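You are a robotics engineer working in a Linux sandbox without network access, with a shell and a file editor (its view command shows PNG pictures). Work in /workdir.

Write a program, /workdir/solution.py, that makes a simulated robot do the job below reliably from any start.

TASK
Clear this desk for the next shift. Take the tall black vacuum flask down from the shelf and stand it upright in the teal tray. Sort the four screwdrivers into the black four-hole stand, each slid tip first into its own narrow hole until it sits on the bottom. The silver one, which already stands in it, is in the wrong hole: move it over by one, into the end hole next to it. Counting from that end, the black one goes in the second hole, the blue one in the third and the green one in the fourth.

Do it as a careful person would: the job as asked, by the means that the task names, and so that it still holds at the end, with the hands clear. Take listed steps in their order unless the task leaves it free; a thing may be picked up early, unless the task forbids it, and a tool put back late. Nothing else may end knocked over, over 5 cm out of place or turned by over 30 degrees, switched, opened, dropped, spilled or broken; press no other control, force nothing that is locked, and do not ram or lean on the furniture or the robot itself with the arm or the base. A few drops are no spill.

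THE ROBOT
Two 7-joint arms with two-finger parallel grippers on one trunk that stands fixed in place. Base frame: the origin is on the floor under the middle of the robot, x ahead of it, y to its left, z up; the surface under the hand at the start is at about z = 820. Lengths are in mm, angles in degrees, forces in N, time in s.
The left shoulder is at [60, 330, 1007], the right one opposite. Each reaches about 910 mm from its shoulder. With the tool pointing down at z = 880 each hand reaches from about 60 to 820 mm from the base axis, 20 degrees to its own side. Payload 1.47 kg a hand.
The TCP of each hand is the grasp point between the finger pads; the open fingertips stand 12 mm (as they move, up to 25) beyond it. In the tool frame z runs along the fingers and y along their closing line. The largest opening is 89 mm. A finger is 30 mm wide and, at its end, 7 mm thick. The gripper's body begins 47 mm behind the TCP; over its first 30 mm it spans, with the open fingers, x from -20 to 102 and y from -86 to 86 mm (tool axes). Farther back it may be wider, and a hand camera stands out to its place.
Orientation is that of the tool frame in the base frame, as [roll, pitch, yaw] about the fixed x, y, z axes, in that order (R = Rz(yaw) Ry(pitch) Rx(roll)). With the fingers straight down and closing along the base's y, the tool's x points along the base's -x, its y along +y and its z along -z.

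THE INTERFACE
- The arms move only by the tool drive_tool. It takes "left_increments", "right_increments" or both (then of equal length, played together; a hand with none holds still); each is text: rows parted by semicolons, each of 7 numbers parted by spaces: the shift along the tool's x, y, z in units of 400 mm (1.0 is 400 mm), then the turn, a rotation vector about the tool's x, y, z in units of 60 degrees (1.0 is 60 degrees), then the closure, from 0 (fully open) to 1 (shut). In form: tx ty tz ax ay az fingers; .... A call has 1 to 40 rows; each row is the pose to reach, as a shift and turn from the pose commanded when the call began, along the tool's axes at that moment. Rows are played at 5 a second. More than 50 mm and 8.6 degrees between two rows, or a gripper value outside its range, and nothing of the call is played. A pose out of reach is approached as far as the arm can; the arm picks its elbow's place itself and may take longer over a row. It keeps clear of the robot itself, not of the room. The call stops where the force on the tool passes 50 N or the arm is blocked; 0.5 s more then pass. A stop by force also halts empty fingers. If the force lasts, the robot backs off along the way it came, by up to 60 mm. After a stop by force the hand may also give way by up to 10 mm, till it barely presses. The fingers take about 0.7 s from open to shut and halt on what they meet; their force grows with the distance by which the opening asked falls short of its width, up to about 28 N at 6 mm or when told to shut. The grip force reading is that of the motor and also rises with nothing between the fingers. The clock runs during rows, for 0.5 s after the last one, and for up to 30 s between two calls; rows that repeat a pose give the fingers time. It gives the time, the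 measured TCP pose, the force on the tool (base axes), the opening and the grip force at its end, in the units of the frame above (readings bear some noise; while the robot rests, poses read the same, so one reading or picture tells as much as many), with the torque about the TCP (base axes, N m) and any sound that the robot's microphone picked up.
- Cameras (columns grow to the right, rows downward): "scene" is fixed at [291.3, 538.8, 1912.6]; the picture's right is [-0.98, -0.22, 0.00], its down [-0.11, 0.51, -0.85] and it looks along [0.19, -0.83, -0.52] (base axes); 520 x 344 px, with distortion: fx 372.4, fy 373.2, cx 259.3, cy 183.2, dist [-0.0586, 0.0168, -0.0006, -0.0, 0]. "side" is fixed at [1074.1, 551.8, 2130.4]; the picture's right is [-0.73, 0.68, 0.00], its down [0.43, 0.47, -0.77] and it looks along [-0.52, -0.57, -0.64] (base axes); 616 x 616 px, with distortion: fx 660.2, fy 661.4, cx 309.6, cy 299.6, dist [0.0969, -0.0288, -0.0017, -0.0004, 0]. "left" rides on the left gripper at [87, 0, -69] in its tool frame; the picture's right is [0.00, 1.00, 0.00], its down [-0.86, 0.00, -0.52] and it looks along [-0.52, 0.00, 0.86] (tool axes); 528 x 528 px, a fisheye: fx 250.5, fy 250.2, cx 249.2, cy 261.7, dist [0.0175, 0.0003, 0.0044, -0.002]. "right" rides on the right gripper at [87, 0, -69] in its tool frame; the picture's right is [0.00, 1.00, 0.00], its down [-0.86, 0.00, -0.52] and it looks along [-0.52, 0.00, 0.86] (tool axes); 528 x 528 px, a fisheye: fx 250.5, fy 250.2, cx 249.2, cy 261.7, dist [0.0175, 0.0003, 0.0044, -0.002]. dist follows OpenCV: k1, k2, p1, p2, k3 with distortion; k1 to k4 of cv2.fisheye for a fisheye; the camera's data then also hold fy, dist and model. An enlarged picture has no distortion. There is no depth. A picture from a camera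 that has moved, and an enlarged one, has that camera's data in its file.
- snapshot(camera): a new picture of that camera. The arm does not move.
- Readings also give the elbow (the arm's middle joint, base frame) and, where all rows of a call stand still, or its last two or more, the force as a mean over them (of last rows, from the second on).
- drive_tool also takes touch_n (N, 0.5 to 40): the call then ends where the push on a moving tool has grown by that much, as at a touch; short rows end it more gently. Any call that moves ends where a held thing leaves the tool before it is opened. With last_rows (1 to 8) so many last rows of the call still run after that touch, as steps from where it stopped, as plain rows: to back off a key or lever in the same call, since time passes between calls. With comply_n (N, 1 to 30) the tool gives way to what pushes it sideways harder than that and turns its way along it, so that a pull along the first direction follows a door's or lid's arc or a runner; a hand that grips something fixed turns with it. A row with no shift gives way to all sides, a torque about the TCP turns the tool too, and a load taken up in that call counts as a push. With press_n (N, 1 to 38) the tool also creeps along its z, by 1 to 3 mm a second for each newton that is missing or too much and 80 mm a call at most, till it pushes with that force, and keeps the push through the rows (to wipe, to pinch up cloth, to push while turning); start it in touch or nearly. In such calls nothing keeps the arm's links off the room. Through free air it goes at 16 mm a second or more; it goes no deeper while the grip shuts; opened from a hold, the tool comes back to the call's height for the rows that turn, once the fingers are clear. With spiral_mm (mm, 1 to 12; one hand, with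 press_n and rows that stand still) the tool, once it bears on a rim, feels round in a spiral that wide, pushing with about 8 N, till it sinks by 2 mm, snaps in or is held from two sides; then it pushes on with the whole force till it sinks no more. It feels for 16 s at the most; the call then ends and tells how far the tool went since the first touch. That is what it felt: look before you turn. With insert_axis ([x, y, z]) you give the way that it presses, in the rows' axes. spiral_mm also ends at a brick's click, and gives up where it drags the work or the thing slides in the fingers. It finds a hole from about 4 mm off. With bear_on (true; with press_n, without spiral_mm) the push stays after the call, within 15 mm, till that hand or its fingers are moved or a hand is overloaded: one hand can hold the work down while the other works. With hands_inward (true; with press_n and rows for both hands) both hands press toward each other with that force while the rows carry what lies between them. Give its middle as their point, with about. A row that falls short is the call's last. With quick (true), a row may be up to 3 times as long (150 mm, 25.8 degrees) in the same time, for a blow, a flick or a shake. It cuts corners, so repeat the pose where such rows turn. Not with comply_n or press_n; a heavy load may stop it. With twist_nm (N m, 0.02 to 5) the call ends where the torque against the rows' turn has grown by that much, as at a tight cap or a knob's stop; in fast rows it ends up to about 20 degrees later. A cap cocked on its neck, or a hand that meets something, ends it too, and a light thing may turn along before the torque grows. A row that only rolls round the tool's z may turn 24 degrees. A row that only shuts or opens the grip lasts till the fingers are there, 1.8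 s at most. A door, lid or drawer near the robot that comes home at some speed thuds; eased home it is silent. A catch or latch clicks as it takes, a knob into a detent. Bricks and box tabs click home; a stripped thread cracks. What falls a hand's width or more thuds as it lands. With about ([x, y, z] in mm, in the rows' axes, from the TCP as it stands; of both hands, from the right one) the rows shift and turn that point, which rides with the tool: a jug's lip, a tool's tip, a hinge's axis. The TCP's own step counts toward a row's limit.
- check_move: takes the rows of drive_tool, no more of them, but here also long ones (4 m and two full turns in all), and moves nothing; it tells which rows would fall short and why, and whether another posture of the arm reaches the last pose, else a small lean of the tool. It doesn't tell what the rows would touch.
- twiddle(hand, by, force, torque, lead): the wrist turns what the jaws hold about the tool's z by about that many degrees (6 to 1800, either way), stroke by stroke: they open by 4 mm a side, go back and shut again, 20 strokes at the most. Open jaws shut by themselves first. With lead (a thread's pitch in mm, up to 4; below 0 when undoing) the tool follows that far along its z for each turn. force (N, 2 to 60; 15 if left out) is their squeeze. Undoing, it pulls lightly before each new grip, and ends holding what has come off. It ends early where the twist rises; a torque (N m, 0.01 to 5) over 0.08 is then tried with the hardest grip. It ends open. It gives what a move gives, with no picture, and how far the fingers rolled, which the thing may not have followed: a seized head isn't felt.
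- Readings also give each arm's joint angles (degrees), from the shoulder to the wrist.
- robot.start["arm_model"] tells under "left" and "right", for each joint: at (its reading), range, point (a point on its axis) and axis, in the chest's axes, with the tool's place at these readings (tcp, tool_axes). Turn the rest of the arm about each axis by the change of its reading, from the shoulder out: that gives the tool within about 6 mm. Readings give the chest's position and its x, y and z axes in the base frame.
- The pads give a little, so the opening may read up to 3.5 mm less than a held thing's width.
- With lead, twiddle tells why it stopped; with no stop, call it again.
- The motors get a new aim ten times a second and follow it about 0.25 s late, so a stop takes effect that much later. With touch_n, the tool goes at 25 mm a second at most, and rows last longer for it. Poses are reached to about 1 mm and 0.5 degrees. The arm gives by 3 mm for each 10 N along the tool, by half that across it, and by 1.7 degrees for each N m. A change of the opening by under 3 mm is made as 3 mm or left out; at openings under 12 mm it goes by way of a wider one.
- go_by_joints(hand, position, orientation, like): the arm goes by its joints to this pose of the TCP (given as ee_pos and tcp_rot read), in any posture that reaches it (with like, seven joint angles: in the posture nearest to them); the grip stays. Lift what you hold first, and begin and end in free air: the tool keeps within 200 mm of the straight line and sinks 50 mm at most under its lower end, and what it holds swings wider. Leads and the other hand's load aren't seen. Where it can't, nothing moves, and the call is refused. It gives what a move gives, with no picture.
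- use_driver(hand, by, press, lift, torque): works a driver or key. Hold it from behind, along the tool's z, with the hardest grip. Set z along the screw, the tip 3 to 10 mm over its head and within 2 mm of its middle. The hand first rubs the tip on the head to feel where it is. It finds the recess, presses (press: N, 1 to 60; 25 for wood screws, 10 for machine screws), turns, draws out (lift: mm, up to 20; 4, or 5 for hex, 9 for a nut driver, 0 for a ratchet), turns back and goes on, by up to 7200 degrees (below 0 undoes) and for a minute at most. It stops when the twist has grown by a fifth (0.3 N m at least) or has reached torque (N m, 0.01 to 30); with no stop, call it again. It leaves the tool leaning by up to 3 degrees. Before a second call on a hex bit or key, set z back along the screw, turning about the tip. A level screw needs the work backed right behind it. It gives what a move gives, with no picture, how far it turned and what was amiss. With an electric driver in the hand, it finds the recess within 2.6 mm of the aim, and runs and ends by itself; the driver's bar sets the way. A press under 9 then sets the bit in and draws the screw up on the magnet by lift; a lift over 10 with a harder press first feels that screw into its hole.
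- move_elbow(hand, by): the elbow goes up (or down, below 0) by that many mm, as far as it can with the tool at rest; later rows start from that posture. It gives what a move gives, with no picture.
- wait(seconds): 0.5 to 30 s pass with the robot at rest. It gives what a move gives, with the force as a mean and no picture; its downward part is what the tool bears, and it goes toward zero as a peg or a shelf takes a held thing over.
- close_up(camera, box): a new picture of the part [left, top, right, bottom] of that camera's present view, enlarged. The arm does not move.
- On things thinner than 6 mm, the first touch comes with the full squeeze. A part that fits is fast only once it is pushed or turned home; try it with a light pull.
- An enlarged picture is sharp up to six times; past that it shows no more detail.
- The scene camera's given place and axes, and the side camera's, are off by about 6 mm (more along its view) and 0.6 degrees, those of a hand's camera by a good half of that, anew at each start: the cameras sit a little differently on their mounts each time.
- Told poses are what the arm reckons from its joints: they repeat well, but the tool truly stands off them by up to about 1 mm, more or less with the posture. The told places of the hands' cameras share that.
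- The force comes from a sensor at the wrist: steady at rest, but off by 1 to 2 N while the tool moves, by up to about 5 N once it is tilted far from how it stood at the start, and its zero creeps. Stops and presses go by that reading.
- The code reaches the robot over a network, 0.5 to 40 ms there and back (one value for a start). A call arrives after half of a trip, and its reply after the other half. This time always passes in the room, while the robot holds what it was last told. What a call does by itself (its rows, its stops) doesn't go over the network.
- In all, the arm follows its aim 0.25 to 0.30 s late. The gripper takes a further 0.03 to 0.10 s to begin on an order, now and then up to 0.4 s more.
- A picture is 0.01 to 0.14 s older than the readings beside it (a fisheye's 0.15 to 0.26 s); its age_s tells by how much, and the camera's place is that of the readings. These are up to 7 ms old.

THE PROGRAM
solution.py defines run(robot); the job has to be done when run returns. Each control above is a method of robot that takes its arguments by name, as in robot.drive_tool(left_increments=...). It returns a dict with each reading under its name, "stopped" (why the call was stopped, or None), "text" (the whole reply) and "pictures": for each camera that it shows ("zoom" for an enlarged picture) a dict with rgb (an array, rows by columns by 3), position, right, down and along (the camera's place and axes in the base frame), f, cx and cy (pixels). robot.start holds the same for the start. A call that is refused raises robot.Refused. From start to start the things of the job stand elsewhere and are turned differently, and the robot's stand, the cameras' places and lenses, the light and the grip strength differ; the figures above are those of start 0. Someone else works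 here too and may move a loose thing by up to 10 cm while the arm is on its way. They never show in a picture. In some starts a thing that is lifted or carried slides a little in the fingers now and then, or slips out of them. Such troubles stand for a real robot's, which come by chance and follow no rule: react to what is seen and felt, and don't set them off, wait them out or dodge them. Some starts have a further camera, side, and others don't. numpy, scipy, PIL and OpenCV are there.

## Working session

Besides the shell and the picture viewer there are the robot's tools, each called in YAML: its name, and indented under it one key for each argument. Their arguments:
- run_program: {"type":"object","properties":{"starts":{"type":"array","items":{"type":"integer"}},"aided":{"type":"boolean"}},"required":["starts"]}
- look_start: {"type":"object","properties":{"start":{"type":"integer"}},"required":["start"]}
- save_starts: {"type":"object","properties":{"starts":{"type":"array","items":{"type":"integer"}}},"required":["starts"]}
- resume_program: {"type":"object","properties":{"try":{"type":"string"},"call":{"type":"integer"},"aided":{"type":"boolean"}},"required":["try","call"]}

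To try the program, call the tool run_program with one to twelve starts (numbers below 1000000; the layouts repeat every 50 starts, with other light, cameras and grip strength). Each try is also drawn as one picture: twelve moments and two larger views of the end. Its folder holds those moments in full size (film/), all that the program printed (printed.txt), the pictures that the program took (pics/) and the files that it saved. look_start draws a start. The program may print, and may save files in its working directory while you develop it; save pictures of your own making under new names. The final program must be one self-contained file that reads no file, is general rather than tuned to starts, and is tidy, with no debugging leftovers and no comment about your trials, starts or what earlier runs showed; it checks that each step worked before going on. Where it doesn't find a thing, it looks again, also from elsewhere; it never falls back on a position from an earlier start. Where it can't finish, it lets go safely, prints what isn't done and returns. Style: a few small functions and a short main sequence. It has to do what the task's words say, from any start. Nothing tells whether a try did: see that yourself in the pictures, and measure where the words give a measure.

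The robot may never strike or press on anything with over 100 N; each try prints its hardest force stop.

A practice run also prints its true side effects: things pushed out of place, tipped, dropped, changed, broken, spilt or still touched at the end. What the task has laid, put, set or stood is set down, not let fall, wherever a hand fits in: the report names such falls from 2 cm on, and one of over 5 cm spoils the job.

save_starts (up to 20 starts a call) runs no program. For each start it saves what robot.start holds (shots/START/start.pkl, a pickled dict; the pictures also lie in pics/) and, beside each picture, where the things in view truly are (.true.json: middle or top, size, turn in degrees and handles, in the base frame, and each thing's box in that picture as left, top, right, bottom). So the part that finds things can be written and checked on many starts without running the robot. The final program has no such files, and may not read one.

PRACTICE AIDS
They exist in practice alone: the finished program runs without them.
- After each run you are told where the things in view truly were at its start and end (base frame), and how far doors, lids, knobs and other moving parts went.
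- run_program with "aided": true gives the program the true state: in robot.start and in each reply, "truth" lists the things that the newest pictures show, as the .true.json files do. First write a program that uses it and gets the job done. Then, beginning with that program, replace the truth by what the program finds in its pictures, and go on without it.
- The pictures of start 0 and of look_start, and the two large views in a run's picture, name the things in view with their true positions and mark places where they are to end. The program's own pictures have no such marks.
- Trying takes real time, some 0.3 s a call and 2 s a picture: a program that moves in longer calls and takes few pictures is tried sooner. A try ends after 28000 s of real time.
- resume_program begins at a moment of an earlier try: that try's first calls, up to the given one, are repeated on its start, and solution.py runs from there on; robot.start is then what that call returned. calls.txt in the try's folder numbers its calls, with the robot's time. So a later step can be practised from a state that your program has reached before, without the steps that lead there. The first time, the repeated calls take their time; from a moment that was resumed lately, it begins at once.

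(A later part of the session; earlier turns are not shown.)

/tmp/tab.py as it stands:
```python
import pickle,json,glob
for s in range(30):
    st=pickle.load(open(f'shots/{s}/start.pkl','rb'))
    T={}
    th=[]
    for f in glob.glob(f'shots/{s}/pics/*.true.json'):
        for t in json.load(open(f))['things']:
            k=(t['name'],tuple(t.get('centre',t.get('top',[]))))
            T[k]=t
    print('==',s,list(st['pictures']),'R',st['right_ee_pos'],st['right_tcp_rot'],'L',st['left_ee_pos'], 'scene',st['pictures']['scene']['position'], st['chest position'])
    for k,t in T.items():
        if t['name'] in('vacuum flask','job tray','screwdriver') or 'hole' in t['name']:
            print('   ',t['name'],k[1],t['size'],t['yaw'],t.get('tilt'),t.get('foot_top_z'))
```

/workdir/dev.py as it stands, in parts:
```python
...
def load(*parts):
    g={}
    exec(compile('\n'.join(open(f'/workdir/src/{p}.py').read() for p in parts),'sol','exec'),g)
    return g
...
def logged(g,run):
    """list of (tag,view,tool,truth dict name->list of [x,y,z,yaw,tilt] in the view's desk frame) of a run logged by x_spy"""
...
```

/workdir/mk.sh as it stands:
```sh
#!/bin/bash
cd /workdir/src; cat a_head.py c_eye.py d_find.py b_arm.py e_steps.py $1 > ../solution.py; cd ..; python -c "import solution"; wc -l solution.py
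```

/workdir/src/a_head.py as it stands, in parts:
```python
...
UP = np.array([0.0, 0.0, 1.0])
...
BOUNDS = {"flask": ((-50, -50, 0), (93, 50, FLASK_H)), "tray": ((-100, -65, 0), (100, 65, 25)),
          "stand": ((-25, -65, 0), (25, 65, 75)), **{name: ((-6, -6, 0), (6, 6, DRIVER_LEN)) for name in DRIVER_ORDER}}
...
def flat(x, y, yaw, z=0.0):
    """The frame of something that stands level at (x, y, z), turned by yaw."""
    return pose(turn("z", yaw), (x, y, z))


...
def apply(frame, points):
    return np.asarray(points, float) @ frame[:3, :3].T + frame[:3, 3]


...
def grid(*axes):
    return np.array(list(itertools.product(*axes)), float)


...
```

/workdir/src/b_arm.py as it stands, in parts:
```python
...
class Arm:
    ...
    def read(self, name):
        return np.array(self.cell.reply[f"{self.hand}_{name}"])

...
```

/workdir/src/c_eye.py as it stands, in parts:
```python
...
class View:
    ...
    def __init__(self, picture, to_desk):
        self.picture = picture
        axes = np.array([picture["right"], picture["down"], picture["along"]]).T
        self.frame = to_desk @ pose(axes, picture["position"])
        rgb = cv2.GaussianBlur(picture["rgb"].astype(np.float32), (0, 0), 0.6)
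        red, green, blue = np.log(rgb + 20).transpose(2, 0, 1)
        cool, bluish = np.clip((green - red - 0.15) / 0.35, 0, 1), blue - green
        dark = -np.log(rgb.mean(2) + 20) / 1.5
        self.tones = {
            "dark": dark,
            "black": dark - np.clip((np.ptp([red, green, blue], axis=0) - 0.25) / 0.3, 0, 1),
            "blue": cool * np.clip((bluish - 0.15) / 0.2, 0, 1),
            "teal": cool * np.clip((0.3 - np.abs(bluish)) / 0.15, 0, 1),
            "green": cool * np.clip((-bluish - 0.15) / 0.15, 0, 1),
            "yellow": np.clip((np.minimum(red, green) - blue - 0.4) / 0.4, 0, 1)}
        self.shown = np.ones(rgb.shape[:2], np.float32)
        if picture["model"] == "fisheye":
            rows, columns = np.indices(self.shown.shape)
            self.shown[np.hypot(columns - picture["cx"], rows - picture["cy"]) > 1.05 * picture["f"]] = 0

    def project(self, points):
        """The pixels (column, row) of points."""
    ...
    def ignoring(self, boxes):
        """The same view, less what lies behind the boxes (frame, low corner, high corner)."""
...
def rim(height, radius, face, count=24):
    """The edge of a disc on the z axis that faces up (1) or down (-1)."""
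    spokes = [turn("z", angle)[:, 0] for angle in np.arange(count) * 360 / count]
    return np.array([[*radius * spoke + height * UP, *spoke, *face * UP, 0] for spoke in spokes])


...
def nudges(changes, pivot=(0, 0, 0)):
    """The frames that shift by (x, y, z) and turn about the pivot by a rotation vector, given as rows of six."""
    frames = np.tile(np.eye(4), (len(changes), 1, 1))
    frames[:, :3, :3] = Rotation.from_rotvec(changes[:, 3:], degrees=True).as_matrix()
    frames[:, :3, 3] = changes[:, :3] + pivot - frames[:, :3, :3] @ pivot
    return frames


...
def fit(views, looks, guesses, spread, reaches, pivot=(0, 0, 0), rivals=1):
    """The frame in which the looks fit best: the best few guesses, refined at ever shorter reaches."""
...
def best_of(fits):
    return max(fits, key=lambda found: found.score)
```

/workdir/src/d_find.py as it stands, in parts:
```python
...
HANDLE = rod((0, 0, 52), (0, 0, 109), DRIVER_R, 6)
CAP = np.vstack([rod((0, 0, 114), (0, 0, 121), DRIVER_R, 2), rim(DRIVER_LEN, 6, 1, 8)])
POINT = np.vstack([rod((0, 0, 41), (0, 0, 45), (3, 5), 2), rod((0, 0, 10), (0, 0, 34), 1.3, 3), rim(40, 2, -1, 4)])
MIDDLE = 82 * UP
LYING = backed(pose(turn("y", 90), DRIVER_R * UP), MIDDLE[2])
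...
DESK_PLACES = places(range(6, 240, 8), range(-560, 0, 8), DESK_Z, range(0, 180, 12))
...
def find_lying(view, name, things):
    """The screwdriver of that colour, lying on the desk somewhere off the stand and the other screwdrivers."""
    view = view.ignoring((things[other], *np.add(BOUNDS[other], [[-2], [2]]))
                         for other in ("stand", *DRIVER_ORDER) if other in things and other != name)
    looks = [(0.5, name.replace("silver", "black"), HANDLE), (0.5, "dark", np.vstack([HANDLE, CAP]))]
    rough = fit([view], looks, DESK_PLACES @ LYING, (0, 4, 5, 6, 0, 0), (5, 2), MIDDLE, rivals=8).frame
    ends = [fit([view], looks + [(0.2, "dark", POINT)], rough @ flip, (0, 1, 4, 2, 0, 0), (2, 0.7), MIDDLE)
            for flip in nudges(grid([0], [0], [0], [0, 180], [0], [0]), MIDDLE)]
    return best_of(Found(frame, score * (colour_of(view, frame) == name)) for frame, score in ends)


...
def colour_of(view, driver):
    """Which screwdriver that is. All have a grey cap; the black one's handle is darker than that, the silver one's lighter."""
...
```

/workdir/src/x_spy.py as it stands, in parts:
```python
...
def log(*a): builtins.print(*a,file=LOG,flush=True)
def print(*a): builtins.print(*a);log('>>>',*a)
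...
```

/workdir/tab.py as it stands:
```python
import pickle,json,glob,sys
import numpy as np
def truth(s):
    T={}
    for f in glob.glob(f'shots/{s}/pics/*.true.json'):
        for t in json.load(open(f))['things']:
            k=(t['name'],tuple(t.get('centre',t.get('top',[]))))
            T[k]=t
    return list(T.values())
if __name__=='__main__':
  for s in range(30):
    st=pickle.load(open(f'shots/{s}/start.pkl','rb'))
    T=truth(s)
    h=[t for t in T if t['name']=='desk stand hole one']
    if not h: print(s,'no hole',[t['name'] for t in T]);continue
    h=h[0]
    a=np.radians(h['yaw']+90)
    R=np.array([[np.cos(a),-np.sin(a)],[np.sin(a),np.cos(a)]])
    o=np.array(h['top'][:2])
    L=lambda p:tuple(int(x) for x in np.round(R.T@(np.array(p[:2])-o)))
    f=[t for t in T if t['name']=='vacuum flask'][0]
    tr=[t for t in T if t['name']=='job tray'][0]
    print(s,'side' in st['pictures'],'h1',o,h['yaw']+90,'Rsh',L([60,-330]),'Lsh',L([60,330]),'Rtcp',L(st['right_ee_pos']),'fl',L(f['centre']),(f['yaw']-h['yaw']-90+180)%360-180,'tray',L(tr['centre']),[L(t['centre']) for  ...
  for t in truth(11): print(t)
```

View /workdir/runs/027_start11/film.png

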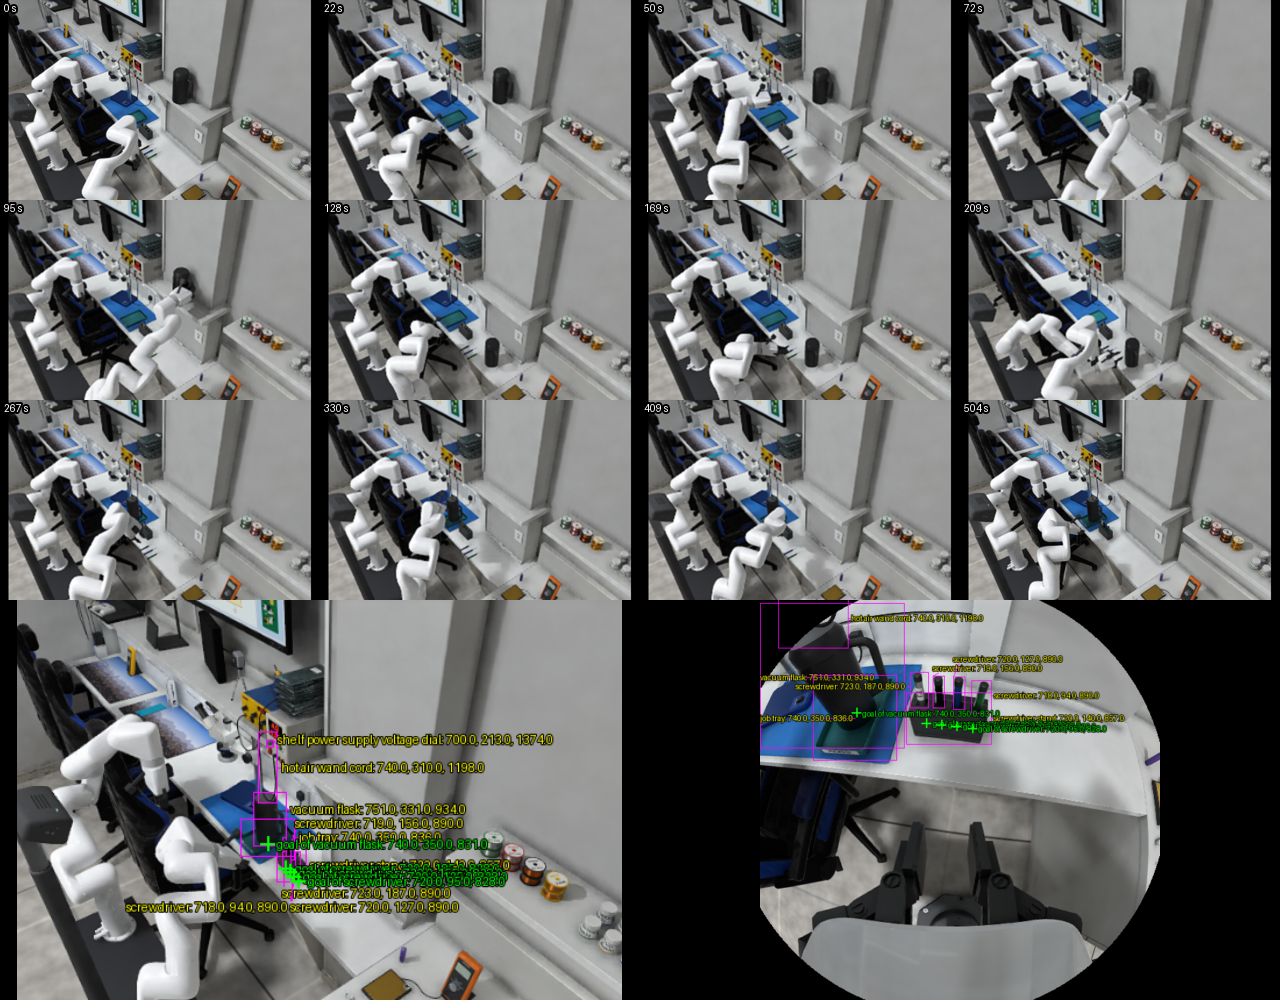

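```bash
cd /workdir && cat t24.py; cat dev.py; cat src/x_dist.py; ls runs | grep -E "^02[56]"; for d in runs/026_*; do echo $d; grep -E "find_lying|FAULT|>>>|INJ" $d/log.txt | head -40; done
```

```text
from dev import *
import cv2
g=load('a_head','c_eye','d_find');globals().update(g)
rows=[]
for run,p in (('026_start207',(182,-245,826)),('026_start27',(150,-225,826))):
    L=[l for l in logged(g,run) if 'search' in l[0] or 'survey' in l[0]][-4:];ims=[]
    for tag,v,T,D in L:
        d=[x for x in D['screwdriver'] if x[4]>45][0];u=v.project(d[:3]).round().astype(int)
        im=(255*(v.picture['rgb'][...,::-1]/255.)**.8).astype(np.uint8)
        ims.append(cv2.resize(cv2.getRectSubPix(im,(100,100),(float(u[0]),float(u[1]))),None,fx=3,fy=3,interpolation=cv2.INTER_CUBIC))
    rows.append(np.hstack(ims))
cv2.imwrite('v/m.png',np.vstack(rows))
import pickle,json,glob,time,sys
import numpy as np
np.set_printoptions(precision=1,suppress=True,linewidth=200)
from tab import truth
def load(*parts):
    g={}
    exec(compile('\n'.join(open(f'/workdir/src/{p}.py').read() for p in parts),'sol','exec'),g)
    return g
def start(s): return pickle.load(open(f'/workdir/shots/{s}/start.pkl','rb'))
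def true_desk(T):
    h=[t for t in T if t['name']=='desk stand hole one'][0]
    a=np.radians(h['yaw']+90);D=np.eye(4);D[:2,:2]=[[np.cos(a),-np.sin(a)],[np.sin(a),np.cos(a)]]
    D[:2,3]=np.array(h['top'][:2])+D[:2,:2]@[-110,60];return D
def true_flask(T,D):
    f=[t for t in T if t['name']=='vacuum flask'][0]
    c=D[:3,:3].T@(np.array(f['centre'])-D[:3,3]);y=(f['yaw']-np.degrees(np.arctan2(D[1,0],D[0,0]))+180)%360-180
    return np.array([c[0]-23*np.cos(np.radians(y)),c[1]-23*np.sin(np.radians(y)),y])
def run_views(g,run,calib=True):
    """list of (tag,view,tool,width,truth dict) of an aided run"""
    to,P=pickle.load(open(f'/workdir/runs/{run}/pics.pkl','rb'));out=[];best=(np.zeros(3),0)
    for tag,hand,T,w,c,tr,rep in P[:3]:
        if w>87 and calib:
            T=tool_of(g,c,to);f=g['find_fingertips'](g['View'](c,to),T);e=((T[:3,3]-f[0][:3,3])@T[:3,:3],f[1])
            if e[1]>best[1]: best=e
    for tag,hand,T,w,c,tr,rep in P:
        T=tool_of(g,c,to);v=g['View'](c,to);v.frame[:3,3]+=T[:3,:3]@best[0];g['hide_gripper'](v,T,w)
        yaw0=-np.degrees(np.arctan2(to[1,0],to[0,0]));D={}
        for t in tr:
            if 'yaw' in t: D.setdefault(t['name'],[]).append(np.r_[g['apply'](to,t.get('centre',t.get('top'))),g['wrap'](t['yaw']-yaw0),t.get('tilt',0)])
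        out.append((tag,v,T,w,D))
    return out,best
def tool_of(g,c,to):
    F=to@g['pose'](np.array([c['right'],c['down'],c['along']]).T,c['position'])
    a=np.arctan2(.52,.857);M=g['pose'](np.array([[0,1,0],[-np.cos(a),0,-np.sin(a)],[-np.sin(a),0,np.cos(a)]]).T,(87,0,-69))
    return F@np.linalg.inv(M)
def draw(g,v,items,scale=2):
    import cv2
    im=(255*(v.picture['rgb'][...,::-1]/255.)**.7).astype(np.uint8);im[v.shown<.5]=im[v.shown<.5]*np.array([.6,.6,1])+np.array([0,0,0])
    im=cv2.resize(im,None,fx=scale,fy=scale,interpolation=cv2.INTER_CUBIC)
    for o,F in items:
        eye=F[:3,:3].T@(v.frame[:3,3]-F[:3,3]);ray=g['unit'](o[:,:3]-eye)
        p=o[:,:3]+g['unit'](np.cross(o[:,3:6],ray))*o[:,9:];k=(ray*o[:,3:6]).sum(1)*(ray*o[:,6:9]).sum(1)<=0
        for u in v.project(g['apply'](F,p[k])): cv2.circle(im,tuple(((u+.5)*scale-.5).round().astype(int).tolist()),1,(0,255,255),-1)
    return im

def xyz(F): return np.r_[F[:2,3],np.degrees(np.arctan2(F[1,0],F[0,0]))]
def wr(v): v=np.array(v,float);v[-1]=(v[-1]+180)%360-180;return v
def flask_of(f): return np.r_[f[0]-23*np.cos(np.radians(f[3])),f[1]-23*np.sin(np.radians(f[3])),f[3]]

def logged(g,run):
    """list of (tag,view,tool,truth dict name->list of [x,y,z,yaw,tilt] in the view's desk frame) of a run logged by x_spy"""
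    from scipy.spatial.transform import Rotation
    P=pickle.load(open(glob.glob(f'/workdir/runs/{run}/pics.pkl')[0],'rb'));out=[]
    for tag,hand,to,r,pic,err in P:
        T=to@g['pose'](Rotation.from_euler('xyz',r[hand+'_tcp_rot'],degrees=True).as_matrix(),r[hand+'_ee_pos'])
        v=g['View'](pic,to);v.frame[:3,3]+=T[:3,:3]@err;v=v.ignoring(g['gripper_boxes'](T,r[hand+'_grip_width']));D={}
        yaw0=-np.degrees(np.arctan2(to[1,0],to[0,0]))
        for t in r.get('truth') or []:
            if 'yaw' in t: D.setdefault(t['name'],[]).append(np.r_[g['apply'](to,t.get('centre',t.get('top'))),(t['yaw']-yaw0+180)%360-180,t.get('tilt',0)])
        out.append((tag,v,T,D))
    return out

# ---- development fault injection
FAULTS={522:['tray55','drop_look:black','miss:blue'],516:['tray125','drop_lift:blue','late:green'],471:['slip_flask','drop_over:green','early:black'],486:['late_flask','drop_look:green','miss3:black'],532:['early_flask','drop_look:silver']}
TODO=[];NOW=['']
def fire(f):
    if f in TODO: TODO.remove(f);log('>>> FAULT',f);return True
def wrap(name,fn):
    old=globals()[name];new=lambda *a,**k:fn(old,*a,**k);new.__code__=new.__code__.replace(co_name='wrapped');globals()[name]=new
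def f_locate(old,cell):
    f=old(cell)
    for d in (55,125):
        if fire(f'tray{d}'): cell.things['tray']=shifted(cell.things['tray'],(0,d,0))
    return shifted(f,(0,-40,0)) if fire('early_flask') else f
wrap('locate_flask',f_locate)
def f_check(old,arm,flask):
    f=old(arm,flask)
    return shifted(f,(0,22,0)) if fire('late_flask') else f
wrap('check_flask',f_check)
def f_sort(old,cell,name): NOW[0]=name;return old(cell,name)
wrap('sort_driver',f_sort)
def f_search(old,cell,name,*a):
    f=old(cell,name,*a);return shifted(f,(20,0,0)) if fire('early:'+name) else f
wrap('search',f_search)
def f_checkd(old,cell,name):
    a,f=old(cell,name);return a,(f._replace(driver=shifted(f.driver,(0,25,0))) if fire('late:'+name) else f)
wrap('reach_driver',f_checkd)
def spill(arm):
    t,arm.trail=arm.trail,[];arm.grip(30);arm.grip(0);arm.trail=t
N=[0]
def f_stand(old,view,last):
    f=old(view,last);arm=[a for a in SPY.cell.arms if a.trail]
    if arm:
        if fire('drop_look:'+NOW[0]): spill(arm[0])
        if fire('miss3:'+NOW[0]): N[0]=3
        if fire('miss:'+NOW[0]): N[0]=1
        if N[0]: N[0]-=1;return Found(shifted(f.frame,(15,0,0)),f.score)
    return f
wrap('find_stand',f_stand)
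_mv=Arm.move
def mv(self,*p,**k):
    _mv(self,*p,**k);caller=sys._getframe(1).f_code.co_name
    if self.trail:
        if caller=='move_flask' and fire('slip_flask'): self.drive(shifted(self.tool(),(0,0,-18)),step=6);spill(self)
        if caller=='sort_driver' and fire('drop_lift:'+NOW[0]): spill(self)
        if caller=='slide_in' and self.tool()[2,3]<1040 and abs(self.tool()[2,2])<.6 and fire('drop_over:'+NOW[0]): spill(self)
mv.__code__=mv.__code__.replace(co_name='wrapped');Arm.move=mv
_run2=run
def run(robot):
    x=[t for t in robot.start['truth'] if t['name']=='vacuum flask'][0]['centre'][0]
    TODO.extend(FAULTS[min(FAULTS,key=lambda k:abs(k-x))]);_run2(robot)
025_start1010
025_start207
025_start25
025_start27
025_start79
026_start207
026_start25
026_start27
026_start79
runs/026_start207
   17 find_lying green [ 101.2 -328.5  826.1  179.9] s=0.78
   17 find_lying blue [ 100.3 -277.6  826.1  179.9] s=0.94
   17 find_lying black [  99.8 -227.7  826.1  179.6] s=1.06
>>> FAULT tray125
   65 find_lying green [ 102.6 -325.5  826.1 -178.8] s=0.78
   65 find_lying blue [ 100.8 -275.9  826.1 -179.6] s=0.95
   65 find_lying black [ 101.1 -225.8  826.1 -179.7] s=1.07
   100 find_lying green [ 102.4 -328.5  826.1  179.6] s=0.73
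   100 find_lying blue [  99.5 -277.7  826.1  179.7] s=0.94
   100 find_lying black [ 100.4 -227.5  826.1  179.6] s=1.07
   135 find_lying green [ 100.6 -325.6  826.1 -179.3] s=0.84
   135 find_lying blue [ 100.7 -275.3  826.1 -179.9] s=0.95
   135 find_lying black [ 100.1 -225.6  826.1  180. ] s=1.08
   135 find_lying black [ 100.1 -225.6  826.1  180. ] s=1.08
   146 find_lying black [  96.9 -228.4  826.1  179.7] s=1.09
   169 find_lying green [ 102.9 -326.1  826.1 -179.9] s=0.77
   169 find_lying blue [ 100.2 -276.1  826.1  179.8] s=0.96
   169 find_lying blue [ 100.2 -276.1  826.1  179.8] s=0.96
   183 find_lying blue [  97.2 -278.9  826.1  179.5] s=1.04
>>> FAULT drop_lift:blue
>>> Trouble: the right hand lost what it held.
   205 find_lying green [ 100.8 -325.2  826.1 -179.4] s=0.83
   205 find_lying blue [ 242.7 -545.6  826.1   92.1] s=0.00
   205 find_lying blue [ 242.2 -533.9  826.1   90.6] s=0.00
   213 find_lying blue [ 233.2 -210.2  826.1  166.5] s=0.00
   219 find_lying blue [ 236.8 -218.8  826.1  161.6] s=0.00
   224 find_lying blue [ 242.4 -369.5  826.1   90.9] s=0.00
>>> Trouble: the blue one is nowhere to be seen.
   230 find_lying green [  99.5 -326.   826.1 -179.4] s=0.80
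   230 find_lying blue [ 242.3 -450.   826.1   91.1] s=0.00
   230 find_lying blue [ 242.2 -449.7  826.1   91. ] s=0.00
   245 find_lying blue [ 232.4 -212.9  826.1  165.2] s=0.00
   250 find_lying blue [ 195.6 -202.2  826.1  166.6] s=0.36
   255 find_lying blue [ 240.9 -403.9  826.1   89.5] s=0.00
>>> Trouble: the blue one is nowhere to be seen.
   265 find_lying green [ 101.4 -327.9  826.1 -179.7] s=0.75
   265 find_lying blue [ 242.5 -458.7  826.1   91.5] s=0.00
   265 find_lying green [ 101.4 -327.7  826.1 -179.5] s=0.75
   283 find_lying green [  96.1 -328.2  826.1  179.9] s=1.07
>>> FAULT late:green
runs/026_start25
   17 find_lying green [ 102.  -324.4  826.1 -179. ] s=0.78
   17 find_lying blue [ 101.6 -275.1  826.1  179.9] s=0.92
   17 find_lying black [ 101.1 -224.9  826.1  180. ] s=1.09
>>> FAULT late_flask
>>> Trouble: the right hand shut to 0 mm, not to 15.
   51 find_lying green [ 103.5 -324.4  826.1 -179.6] s=0.73
   51 find_lying blue [ 101.1 -274.3  826.1 -179.7] s=0.96
   51 find_lying black [ 101.4 -224.6  826.1 -179.8] s=1.12
   95 find_lying green [ 103.7 -325.2  826.1 -179.9] s=0.73
   95 find_lying blue [ 102.3 -275.1  826.1  179.9] s=0.98
   95 find_lying black [ 101.9 -224.9  826.1 -179.9] s=1.11
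   131 find_lying green [ 104.1 -323.8  826.1 -179. ] s=0.88
   131 find_lying blue [ 101.8 -274.8  826.1  180. ] s=0.97
   131 find_lying black [ 101.5 -224.4  826.1 -179.7] s=1.11
   131 find_lying black [ 101.5 -224.4  826.1 -179.8] s=1.11
   142 find_lying black [ 103.1 -225.9  826.1  179.8] s=1.08
>>> FAULT miss3:black
>>> Trouble: the black screwdriver did not go into its hole.
   182 find_lying green [ 102.1 -324.7  826.1 -179.2] s=0.88
   182 find_lying blue [ 101.4 -275.   826.1  180. ] s=0.99
   182 find_lying black [ 101.6 -222.9  826.1 -179.7] s=1.09
   182 find_lying black [ 101.5 -222.9  826.1 -179.7] s=1.09
   194 find_lying black [ 103.2 -224.   826.1 -179.8] s=1.08
   217 find_lying green [ 103.7 -323.6  826.1 -178.9] s=0.84
   217 find_lying blue [ 101.6 -274.5  826.1 -179.9] s=0.96
   217 find_lying blue [ 101.3 -274.6  826.1 -180. ] s=0.96
   231 find_lying blue [ 103.3 -275.9  826.1  179.9] s=1.04
   253 find_lying green [ 100.6 -324.7  826.1 -179.2] s=0.85
   253 find_lying green [ 101.2 -324.8  826.1 -179.2] s=0.86
   268 find_lying green [ 102.5 -325.8  826.1  179.9] s=1.10
>>> FAULT drop_look:green
>>> Trouble: the right hand lost what it held.
   294 find_lying green [ 140.2 -387.5  826.1  102.6] s=0.72
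   294 find_lying green [ 140.3 -387.5  826.1  102.6] s=0.72
   307 find_lying green [ 139.6 -387.9  826.1  102.4] s=0.68
>>> Done: the flask stands in the tray and the screwdrivers are sorted.
runs/026_start27
   19 find_lying green [ 100.8 -329.5  826.1 -179.5] s=0.77
   19 find_lying blue [ 100.1 -280.1  826.1  179.3] s=0.89
   19 find_lying black [ 100.3 -229.4  826.1  179.8] s=1.06
>>> FAULT early_flask
>>> Trouble: the flask is not where it was.
   51 find_lying green [ 100.7 -329.5  826.1 -179.6] s=0.79
   51 find_lying blue [ 101.2 -279.4  826.1  179.8] s=0.88
   51 find_lying black [  99.7 -229.5  826.1  179.7] s=1.06
   99 find_lying green [ 102.3 -329.8  826.1  179.8] s=0.75
   99 find_lying blue [ 101.2 -279.4  826.1  179.9] s=0.90
   99 find_lying black [ 100.5 -229.5  826.1  179.6] s=1.06
>>> FAULT drop_look:silver
>>> Trouble: the right hand lost what it held.
   135 find_lying green [ 101.8 -329.3  826.1 -179.7] s=0.77
   135 find_lying blue [ 100.3 -279.   826.1 -180. ] s=0.91
   135 find_lying black [  94.8 -250.5  826.1  167.7] s=1.07
   135 find_lying silver [ 244.1 -403.5  826.1   91.1] s=0.00
   135 find_lying silver [ 244.6 -404.6  826.1   91.3] s=0.00
   152 find_lying silver [-19.7  -6.4 826.1   0.6] s=0.19
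   157 find_lying silver [  58.1 -228.8  826.1    7.1] s=0.51
   163 find_lying silver [ 242.3 -365.7  826.1   90.2] s=0.19
>>> Trouble: the silver one is nowhere to be seen.
   173 find_lying green [ 101.7 -329.3  826.1 -179.9] s=0.76
   173 find_lying blue [ 100.9 -279.3  826.1  179.7] s=0.87
   173 find_lying black [  95.4 -250.1  826.1  167.8] s=1.07
   173 find_lying silver [ 264.4 -222.7  826.1  173.7] s=0.00
   173 find_lying silver [ 15.3  -4.5 826.1  -2. ] s=0.00
   181 find_lying silver [  62.8 -242.2  826.1   16.1] s=0.27
   187 find_lying silver [  56.4 -228.6  826.1    6.9] s=0.52
   194 find_lying silver [ 240.7 -397.6  826.1   90.1] s=0.00
>>> Trouble: the silver one is nowhere to be seen.
   202 find_lying green [ 101.2 -328.9  826.1 -179.2] s=0.76
   202 find_lying blue [ 100.1 -279.5  826.1  179.7] s=0.92
   202 find_lying black [  95.8 -250.6  826.1  167.6] s=1.06
   202 find_lying silver [ 244.5 -461.7  826.1  -91.4] s=0.22
   202 find_lying black [  95.8 -250.6  826.1  167.7] s=1.06
   219 find_lying black [  89.4 -252.1  826.1  167.7] s=1.12
   244 find_lying green [  99.7 -330.   826.1  179.9] s=0.75
   244 find_lying blue [  99.9 -280.1  826.1  179.7] s=0.91
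   244 find_lying silver [ 253.  -222.   826.1  174.1] s=0.22
runs/026_start79
   18 find_lying green [ 102.1 -329.3  826.1  179.6] s=0.76
   18 find_lying blue [ 101.9 -278.3  826.1  179.9] s=1.00
   18 find_lying black [ 101.4 -228.   826.1  179.9] s=1.09
>>> FAULT tray55
>>> Trouble: the flask did not come down on its place.
   58 find_lying green [ 102.9 -328.6  826.1 -179.6] s=0.72
   58 find_lying blue [ 102.2 -278.3  826.1  179.8] s=1.00
   58 find_lying black [ 101.2 -227.8  826.1 -179.9] s=1.12
   105 find_lying green [ 101.9 -328.4  826.1 -179.7] s=0.82
   105 find_lying blue [ 102.  -278.   826.1  180. ] s=1.00
   105 find_lying black [ 101.7 -227.5  826.1 -179.8] s=1.10
   140 find_lying green [ 102.4 -328.4  826.1  180. ] s=0.79
   140 find_lying blue [ 102.2 -277.9  826.1  179.9] s=1.01
   140 find_lying black [ 101.7 -227.2  826.1 -179.9] s=1.12
   140 find_lying black [ 101.8 -227.2  826.1 -179.8] s=1.12
   151 find_lying black [  98.3 -227.4  826.1 -179.9] s=1.11
>>> FAULT drop_look:black
>>> Trouble: the right hand lost what it held.
   175 find_lying green [ 100.4 -327.6  826.1 -179.9] s=0.88
   175 find_lying blue [ 101.3 -277.3  826.1  180. ] s=1.01
   175 find_lying black [ 248.9 -238.9  826.1 -143.3] s=0.76
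   175 find_lying black [ 249.1 -239.2  826.1 -143.5] s=0.76
   195 find_lying black [ 240.4 -407.4  826.1  -90. ] s=0.32
   195 find_lying black [ 240.6 -407.4  826.1  -90.1] s=0.32
   205 find_lying black [ 246.6 -235.4  826.1 -143.1] s=0.91
   216 find_lying black [ 241.1 -236.6  826.1 -142.5] s=0.78
   237 find_lying green [ 102.1 -327.2  826.1 -179.5] s=0.87
   237 find_lying blue [ 101.5 -277.   826.1  179.9] s=1.00
   237 find_lying blue [ 101.3 -277.   826.1  179.9] s=1.00
   249 find_lying blue [  99.6 -277.6  826.1 -179.9] s=1.08
>>> FAULT miss:blue
   276 find_lying green [ 103.3 -326.2  826.1 -179. ] s=0.75
   276 find_lying green [ 100.9 -328.6  826.1  179.4] s=0.78
   291 find_lying green [  98.9 -327.7  826.1 -179.9] s=1.06
>>> Done: the flask stands in the tray and the screwdrivers are sorted.
```

```bash
cd /workdir && cat > t25.py <<'E'
from dev import *
import cv2
g=load('a_head','c_eye','d_find');globals().update(g)
L=[l for l in logged(g,'026_start27') if int(l[0].split()[0])>130 and ('search' in l[0] or 'survey' in l[0])][:10];ims=[]
for tag,v,T,D in L:
    ds=[x for x in D['screwdriver'] if x[4]>45]
    print(tag,[d.round() for d in ds])
    d=min(ds,key=lambda d:np.linalg.norm(d[:2]-(150,-225)));u=v.project(d[:3]).round().astype(int)
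    im=(255*(v.picture['rgb'][...,::-1]/255.)**.8).astype(np.uint8)
    ims.append(cv2.resize(cv2.getRectSubPix(im,(120,120),(float(u[0]),float(u[1]))),None,fx=2.5,fy=2.5,interpolation=cv2.INTER_CUBIC))
cv2.imwrite('v/m.png',np.vstack([np.hstack(ims[:5]),np.hstack(ims[5:10])]))
E
python t25.py
```

```text
135 survey [array([ 112., -220.,  827.,  -84.,   90.]), array([  30., -238.,  826., -102.,   91.]), array([  33., -280.,  826.,  -90.,   90.]), array([  33., -331.,  826.,  -90.,   90.])]
152 f_sort/sort_driver/f_checkd/reach_driver/plan_sorting/f_search/search [array([ 112., -220.,  827.,  -84.,   90.]), array([  30., -238.,  826., -102.,   91.]), array([  33., -280.,  826.,  -90.,   90.]), array([  33., -331.,  826.,  -90.,   90.])]
157 f_sort/sort_driver/f_checkd/reach_driver/plan_sorting/f_search/search [array([ 112., -220.,  827.,  -84.,   90.]), array([  30., -238.,  826., -102.,   91.]), array([  33., -280.,  826.,  -90.,   90.]), array([  33., -331.,  826.,  -90.,   90.])]
163 f_sort/sort_driver/f_checkd/reach_driver/plan_sorting/f_search/search [array([ 112., -220.,  827.,  -84.,   90.]), array([  30., -238.,  826., -102.,   91.]), array([  33., -280.,  826.,  -90.,   90.]), array([  33., -331.,  826.,  -90.,   90.])]
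173 survey [array([ 112., -220.,  827.,  -84.,   90.]), array([  30., -238.,  826., -102.,   91.]), array([  33., -280.,  826.,  -90.,   90.]), array([  33., -331.,  826.,  -90.,   90.])]
181 f_sort/sort_driver/f_checkd/reach_driver/plan_sorting/f_search/search [array([ 112., -220.,  827.,  -84.,   90.]), array([  30., -238.,  826., -102.,   91.]), array([  33., -280.,  826.,  -90.,   90.]), array([  33., -331.,  826.,  -90.,   90.])]
187 f_sort/sort_driver/f_checkd/reach_driver/plan_sorting/f_search/search [array([ 112., -220.,  827.,  -84.,   90.]), array([  30., -238.,  826., -102.,   91.]), array([  33., -280.,  826.,  -90.,   90.]), array([  33., -331.,  826.,  -90.,   90.])]
194 f_sort/sort_driver/f_checkd/reach_driver/plan_sorting/f_search/search [array([ 112., -220.,  827.,  -84.,   90.]), array([  30., -238.,  826., -102.,   91.]), array([  33., -280.,  826.,  -90.,   90.]), array([  33., -331.,  826.,  -90.,   90.])]
202 survey [array([ 112., -220.,  827.,  -84.,   90.]), array([  30., -238.,  826., -102.,   91.]), array([  33., -280.,  826.,  -90.,   90.]), array([  33., -331.,  826.,  -90.,   90.])]
244 survey [array([ 112., -220.,  827.,  -84.,   90.]), array([  33., -280.,  826.,  -90.,   90.]), array([  33., -331.,  826.,  -90.,   90.])]
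```

View /workdir/v/m.png

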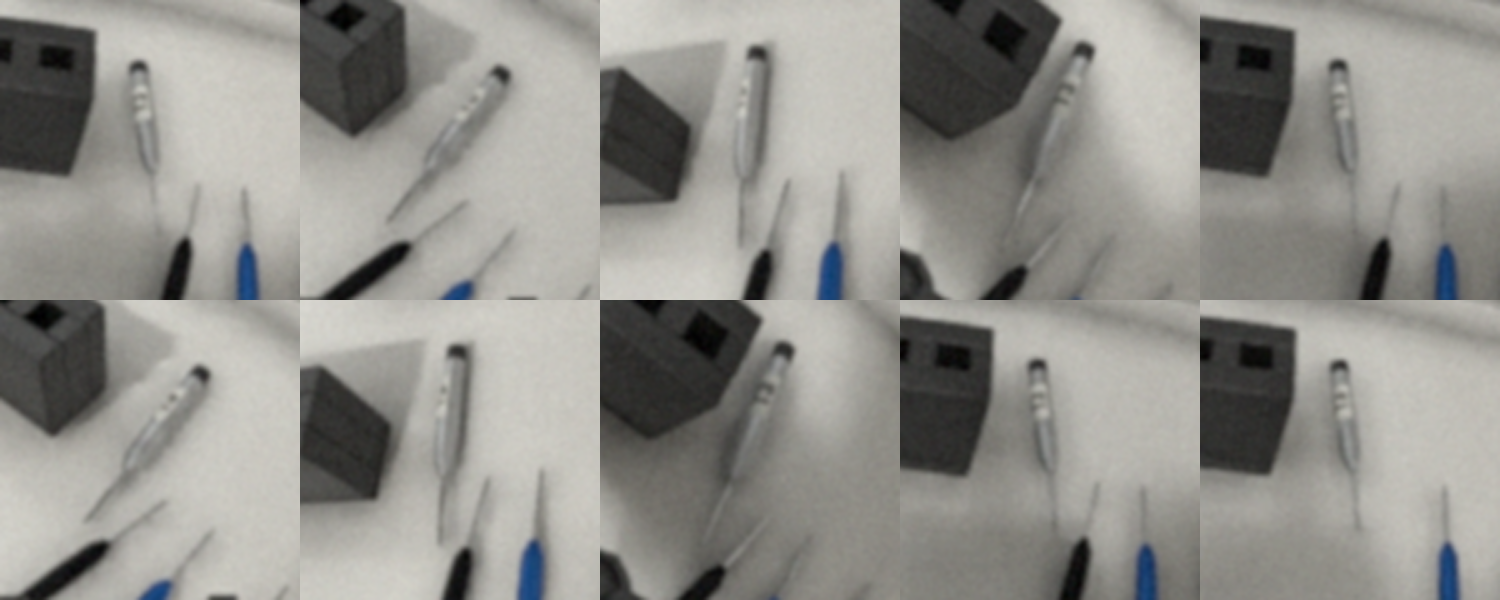

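```bash
cd /workdir && cat > t26.py <<'E'
from dev import *
import cv2
g=load('a_head','c_eye','d_find');globals().update(g)
L=[l for l in logged(g,'026_start27') if int(l[0].split()[0])>130 and ('search' in l[0] or 'survey' in l[0])][:10]
def tone(v,k=21,gain=15):
    grey=cv2.GaussianBlur(v.picture['rgb'].mean(2),(0,0),.6)
    med=cv2.medianBlur(grey.astype(np.uint8),k)
    return cv2.GaussianBlur(np.clip(gain*np.abs(np.log((grey+20)/(med+20.)))/1.5,0,1),(0,0),.8).astype(np.float32)
ims=[]
for tag,v,T,D in L:
    h=D['desk stand hole one'][0];things={'stand':flat(h[0],h[1]-45,0,820)}
    for n,y in(('green',-331),('blue',-280),('black',-238)):
        f=find_lying(v,n,things)
        if f.score>.55: things[n]=f.frame
    view=v.ignoring((things[o],*np.add(BOUNDS[o],[[-2],[2]])) for o in things)
    out=[]
    for gain in (8,15):
      view.tones['silver']=tone(v,gain=gain)
      for looks in ([(0.5,'silver',HANDLE),(0.5,'dark',np.vstack([HANDLE,CAP]))],[(0.6,'silver',HANDLE),(0.4,'dark',CAP)]):
        rough = fit([view], looks, DESK_PLACES @ LYING, (0, 4, 5, 6, 0, 0), (5, 2), MIDDLE, rivals=8).frame
        ends = [fit([view], looks + [(0.2, "dark", POINT)], rough @ flip, (0, 1, 4, 2, 0, 0), (2, 0.7), MIDDLE) for flip in nudges(grid([0], [0], [0], [0, 180], [0], [0]), MIDDLE)]
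        f=best_of(ends);c=apply(f.frame,62*UP)
        out.append(f'{c[0]:.0f},{c[1]:.0f},{np.degrees(np.arctan2(f.frame[1,2],f.frame[0,2])):.0f} s={f.score:.2f} {colour_of(view,f.frame)}')
    print(tag[:10],list(things),' | '.join(out),flush=True)
    u=v.project(np.array([112,-220,826.]));ims.append(cv2.resize(cv2.getRectSubPix((255*view.tones['silver']).astype(np.uint8),(120,120),(float(u[0]),float(u[1]))),None,fx=2.5,fy=2.5))
cv2.imwrite('v/m.png',np.vstack([np.hstack(ims[:5]),np.hstack(ims[5:10])]))
E
python t26.py
```

```text
135 survey ['stand', 'green', 'blue', 'black'] 244,-342,92 s=0.51 black | 243,-305,-90 s=0.56 silver | 244,-358,91 s=0.57 silver | 119,-218,6 s=0.54 silver
152 f_sort ['stand', 'blue', 'black'] 242,-426,90 s=0.45 black | 114,-222,6 s=0.58 silver | 242,-376,-92 s=0.53 black | 241,-528,-92 s=0.59 black
157 f_sort ['stand', 'blue', 'black'] 117,-223,9 s=0.72 silver | 117,-223,10 s=0.83 silver | 117,-222,7 s=0.72 silver | 116,-223,8 s=0.80 silver
163 f_sort ['stand'] 242,-323,-91 s=0.43 silver | 241,-333,-91 s=0.47 silver | 241,-332,-91 s=0.54 silver | 241,-333,-91 s=0.62 silver
173 survey ['stand', 'green', 'blue', 'black'] 244,-393,91 s=0.51 black | 244,-369,-92 s=0.57 black | 244,-378,-91 s=0.58 black | 244,-369,-92 s=0.66 black
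181 f_sort ['stand', 'blue'] 29,-234,-14 s=0.57 black | 76,-246,166 s=0.60 black | 69,-245,165 s=0.57 black | 76,-246,166 s=0.60 black
187 f_sort ['stand', 'blue', 'black'] 117,-222,8 s=0.75 silver | 118,-222,9 s=0.84 silver | 117,-222,8 s=0.75 silver | 118,-222,8 s=0.84 silver
194 f_sort ['stand'] 240,-325,90 s=0.57 black | 240,-335,91 s=0.62 black | 240,-300,-90 s=0.62 black | 240,-334,91 s=0.68 black
202 survey ['stand', 'green', 'blue', 'black'] 243,-388,90 s=0.52 black | 119,-218,6 s=0.70 silver | 243,-388,91 s=0.59 black | 119,-217,4 s=0.68 silver
244 survey ['stand', 'green', 'blue', 'black'] 244,-380,-93 s=0.52 black | 124,-212,-2 s=0.52 silver | 244,-331,-91 s=0.57 black | 119,-218,5 s=0.67 silver
```

```bash
cd /workdir && python - <<'E'
s=open('t26.py').read()
a=s.index("    for gain in");b=s.index("        rough =")
s=s[:a]+"""    KNOB=np.vstack([CAP,rim(112,6,-1,8)]);ENDS=np.vstack([rim(124,6,1,8),rim(112,6,-1,8)])
    for gain in (8,):
      view.tones['silver']=tone(v,gain=gain)
      for looks in ([(0.5,'silver',HANDLE),(0.5,'dark',KNOB)],[(0.4,'silver',HANDLE),(0.6,'dark',KNOB)],[(0.4,'silver',HANDLE),(0.3,'dark',KNOB),(0.3,'dark',ENDS)]):
"""+s[b:]
open('t26.py','w').write(s)
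E
python t26.py
```

```text
135 survey ['stand', 'green', 'blue', 'black'] 244,-378,-91 s=0.49 black | 17,-53,158 s=0.52 silver | 17,-52,159 s=0.56 silver
152 f_sort ['stand', 'blue', 'black'] 240,-529,-90 s=0.39 black | 125,-217,8 s=0.33 silver | 114,-222,6 s=0.47 silver
157 f_sort ['stand', 'blue', 'black'] 117,-223,10 s=0.71 silver | 124,-223,10 s=0.65 silver | 117,-224,9 s=0.67 silver
163 f_sort ['stand'] 242,-322,-91 s=0.41 silver | 241,-366,90 s=0.37 silver | 241,-366,90 s=0.36 silver
173 survey ['stand', 'green', 'blue', 'black'] 124,-210,-3 s=0.40 silver | 122,-211,-2 s=0.42 silver | 24,-44,169 s=0.53 silver
181 f_sort ['stand', 'blue'] 122,-225,17 s=0.41 silver | 121,-225,17 s=0.42 silver | 79,-247,165 s=0.53 black
187 f_sort ['stand', 'blue', 'black'] 118,-222,8 s=0.75 silver | 118,-222,9 s=0.71 silver | 117,-222,8 s=0.71 silver
194 f_sort ['stand'] 240,-359,91 s=0.53 black | 240,-359,91 s=0.46 black | 240,-359,91 s=0.46 black
202 survey ['stand', 'green', 'blue', 'black'] 119,-218,6 s=0.66 silver | 119,-218,6 s=0.66 silver | 23,-47,167 s=0.59 silver
244 survey ['stand', 'green', 'blue', 'black'] 123,-212,-2 s=0.46 silver | 119,-212,-1 s=0.50 silver | 20,-44,168 s=0.60 silver
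```

```bash
cd /workdir && cp -r src src_v4 && python - <<'E'
p='src/c_eye.py';s=open(p).read()
s=s.replace('''        dark = -np.log(rgb.mean(2) + 20) / 1.5
''','''        grey = rgb.mean(2)
        dark, dark_around = -np.log(np.array([grey, cv2.medianBlur(grey.astype(np.uint8), 21)]) + 20) / 1.5
''')
s=s.replace('''            "blue": cool''','''            "silver": cv2.GaussianBlur(np.minimum(8 * np.abs(dark - dark_around), 1), (0, 0), 0.8),
            "blue": cool''')
open(p,'w').write(s)
p='src/d_find.py';s=open(p).read()
s=s.replace('''    looks = [(0.5, name.replace("silver", "black"), HANDLE), (0.5, "dark", np.vstack([HANDLE, CAP]))]
''','''    looks = [(0.5, name, HANDLE), (0.5, "dark", CAP if name == "silver" else np.vstack([HANDLE, CAP]))]
''')
open(p,'w').write(s)
E
cat > t27.py <<'E'
from dev import *
import cv2
g=load('a_head','c_eye','d_find');globals().update(g)
L=[l for l in logged(g,'026_start27') if int(l[0].split()[0])>130 and ('search' in l[0] or 'survey' in l[0] or 'reach' in l[0])]
for tag,v,T,D in L:
    h=D['desk stand hole one'][0];things={'stand':flat(h[0],h[1]-45,0,820)}
    for n in('green','blue','black'):
        f=find_lying(v,n,things)
        if f.score>.55: things[n]=f.frame
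    f=find_lying(v,'silver',things);c=apply(f.frame,62*UP)
    print(tag[:3],tag[-14:],list(things),f'{c[0]:.0f},{c[1]:.0f},{np.degrees(np.arctan2(f.frame[1,2],f.frame[0,2])):.0f} s={f.score:.2f}',v.tones['silver'].dtype,v.tones['dark'].dtype,flush=True)
E
python t27.py
```

```text
135 135 survey ['stand', 'green', 'blue', 'black'] 119,-218,6 s=0.64 float32 float32
152 _search/search ['stand', 'blue', 'black'] 116,-223,8 s=0.52 float32 float32
157 _search/search ['stand', 'blue', 'black'] 117,-223,10 s=0.80 float32 float32
163 _search/search ['stand'] 242,-322,-91 s=0.42 float32 float32
173 173 survey ['stand', 'green', 'blue', 'black'] 122,-211,-2 s=0.48 float32 float32
181 _search/search ['stand', 'blue'] 76,-246,166 s=0.00 float32 float32
187 _search/search ['stand', 'blue', 'black'] 117,-223,10 s=0.84 float32 float32
194 _search/search ['stand'] 240,-335,91 s=0.00 float32 float32
202 202 survey ['stand', 'green', 'blue', 'black'] 119,-218,6 s=0.73 float32 float32
219 d/reach_driver ['stand', 'green', 'black'] 20,-15,-2 s=0.00 float32 float32
244 244 survey ['stand', 'green', 'blue', 'black'] 119,-218,5 s=0.72 float32 float32
257 d/reach_driver ['stand', 'green', 'blue'] 28,-16,3 s=0.00 float32 float32
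283 283 survey ['stand', 'green', 'black'] 122,-211,-2 s=0.50 float32 float32
297 d/reach_driver ['stand', 'green'] 20,-17,1 s=0.00 float32 float32
320 320 survey ['stand', 'blue', 'black'] 123,-211,-2 s=0.50 float32 float32
334 _search/search ['stand'] 116,-224,9 s=0.60 float32 float32
339 _search/search ['stand'] 118,-222,8 s=0.81 float32 float32
345 345 survey ['stand', 'blue', 'black'] 118,-218,5 s=0.80 float32 float32
352 _search/search ['stand'] 115,-222,6 s=0.62 float32 float32
357 _search/search ['stand'] 118,-222,8 s=0.81 float32 float32
361 _search/search ['stand'] 241,-376,91 s=0.50 float32 float32
367 367 survey ['stand', 'blue', 'black'] 118,-218,6 s=0.76 float32 float32
375 _search/search ['stand'] 120,-223,14 s=0.54 float32 float32
380 _search/search ['stand'] 118,-222,7 s=0.80 float32 float32
385 _search/search ['stand'] 241,-370,90 s=0.46 float32 float32
391 391 survey ['stand', 'blue', 'black'] 119,-211,-2 s=0.60 float32 float32
```

```bash
cd /workdir && ./mk.sh "x_spy.py x_dist.py"
```

```text
1281 solution.py
```

run_program:
  starts: [27]
  aided: true

```text
start 27: the program ran to its end; ended at 857 s after 709 calls; force stops 0; side effects: none; picture: runs/028_start27/film.png
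truly, at the start (base frame, mm): vacuum flask middle [532.0, -692.0, 1416.0], turned -146.0 degrees; job tray middle [771.0, -346.0, 836.0], turned -135.0 degrees; screwdriver middle [622.0, -471.0, 890.0], turned -135.0 degrees; desk stand hole one top [640.0, -449.0, 828.0], turned -135.0 degrees; screwdriver middle [473.0, -515.0, 826.0], turned -135.0 degrees; desk stand hole two top [619.0, -470.0, 828.0], turned -135.0 degrees; screwdriver middle [437.0, -550.0, 826.0], turned -135.0 degrees; desk stand hole three top [598.0, -491.0, 828.0], turned -135.0 degrees; screwdriver middle [402.0, -586.0, 826.0], turned -135.0 degrees; desk stand hole four top [576.0, -513.0, 828.0], turned -135.0 degrees; light bar wall switch middle [398.0, -879.0, 1067.0], turned to 12.0 degrees (shut -12.0, open 12.0); solder reel middle [226.0, -1117.0, 1353.0], turned -135.0 degrees; ceramic fuse middle [64.0, -771.0, 824.0], turned -115.0 degrees; solder reel middle [226.0, -1117.0, 1379.0], turned -95.0 degrees; lithium cell middle [230.0, -930.0, 852.0], turned -135.0 degrees; contact plate middle [106.0, -884.0, 832.0], turned -135.0 degrees
truly, at the end (base frame, mm): vacuum flask middle [748.0, -344.0, 934.0], turned -118.0 degrees; job tray middle [771.0, -346.0, 836.0], turned -135.0 degrees; screwdriver middle [478.0, -609.0, 827.0], turned 4.0 degrees; desk stand hole one top [643.0, -448.0, 828.0], turned -135.0 degrees; screwdriver middle [461.0, -525.0, 826.0], turned 44.0 degrees; desk stand hole two top [622.0, -470.0, 828.0], turned -135.0 degrees; screwdriver middle [601.0, -494.0, 890.0], turned 130.0 degrees; desk stand hole three top [601.0, -491.0, 828.0], turned -135.0 degrees; screwdriver middle [581.0, -515.0, 890.0], turned 98.0 degrees; desk stand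 hole four top [580.0, -512.0, 828.0], turned -135.0 degrees; screwdriver stand middle [612.0, -480.0, 857.0], turned -135.0 degrees; hot air wand cord middle [742.0, -375.0, 1198.0]; shelf power supply power switch middle [659.0, -410.0, 1335.0], turned to 12.0 degrees (shut -12.0, open 12.0); shelf power supply output button middle [611.0, -459.0, 1378.0], slid to -0.0 (shut 0.0, open 3.0); shelf power supply voltage dial middle [645.0, -415.0, 1374.0], turned to 120.0 degrees (shut 0.0, open 240.0)
truly, parts that move: light bar wall switch turns from -12 (shut) to 12 (open) degrees: 12 at the start, 12 to 12 on the way, 12 at the end; shelf power supply output button slides from 0 (shut) to 3 (open) mm: -0 at the start, -0 to -0 on the way, -0 at the end; shelf power supply power switch turns from -12 (shut) to 12 (open) degrees: 12 at the start, 12 to 12 on the way, 12 at the end; shelf power supply voltage dial turns from 0 (shut) to 240 (open) degrees: 120 at the start, 120 to 120 on the way, 120 at the end; wide rework station iron heat dial turns from 0 (shut) to 240 (open) degrees: 0 at the start, 0 to 0 on the way, 0 at the end; stereo microscope focus knob turns from 0 (shut) to 240 (open) degrees: 0 at the start, 0 to 0 on the way, 0 at the end; stereo microscope ring light switch turns from -12 (shut) to 12 (open) degrees: -12 at the start, -12 to -12 on the way, -12 at the end; wide rework station iron switch turns from -12 (shut) to 12 (open) degrees: -12 at the start, -12 to -12 on the way, -12 at the end
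Trouble: the flask is not where it was.
Trouble: the right hand lost what it held.
Trouble: the silver one is nowhere to be seen.
Trouble: the silver one is nowhere to be seen.
Trouble: the black one is nowhere to be seen.
Trouble: the black one is nowhere to be seen.
Trouble: the black one is nowhere to be seen.
Trouble: the silver one is nowhere to be seen.
Trouble: the silver one is nowhere to be seen.
Trouble: the silver one is nowhere to be seen.
Trouble: the black one is nowhere to be seen.
Trouble: the black screwdriver is not where it was.
Trouble: the black one is nowhere to be seen.
Not done: silver, black.
```

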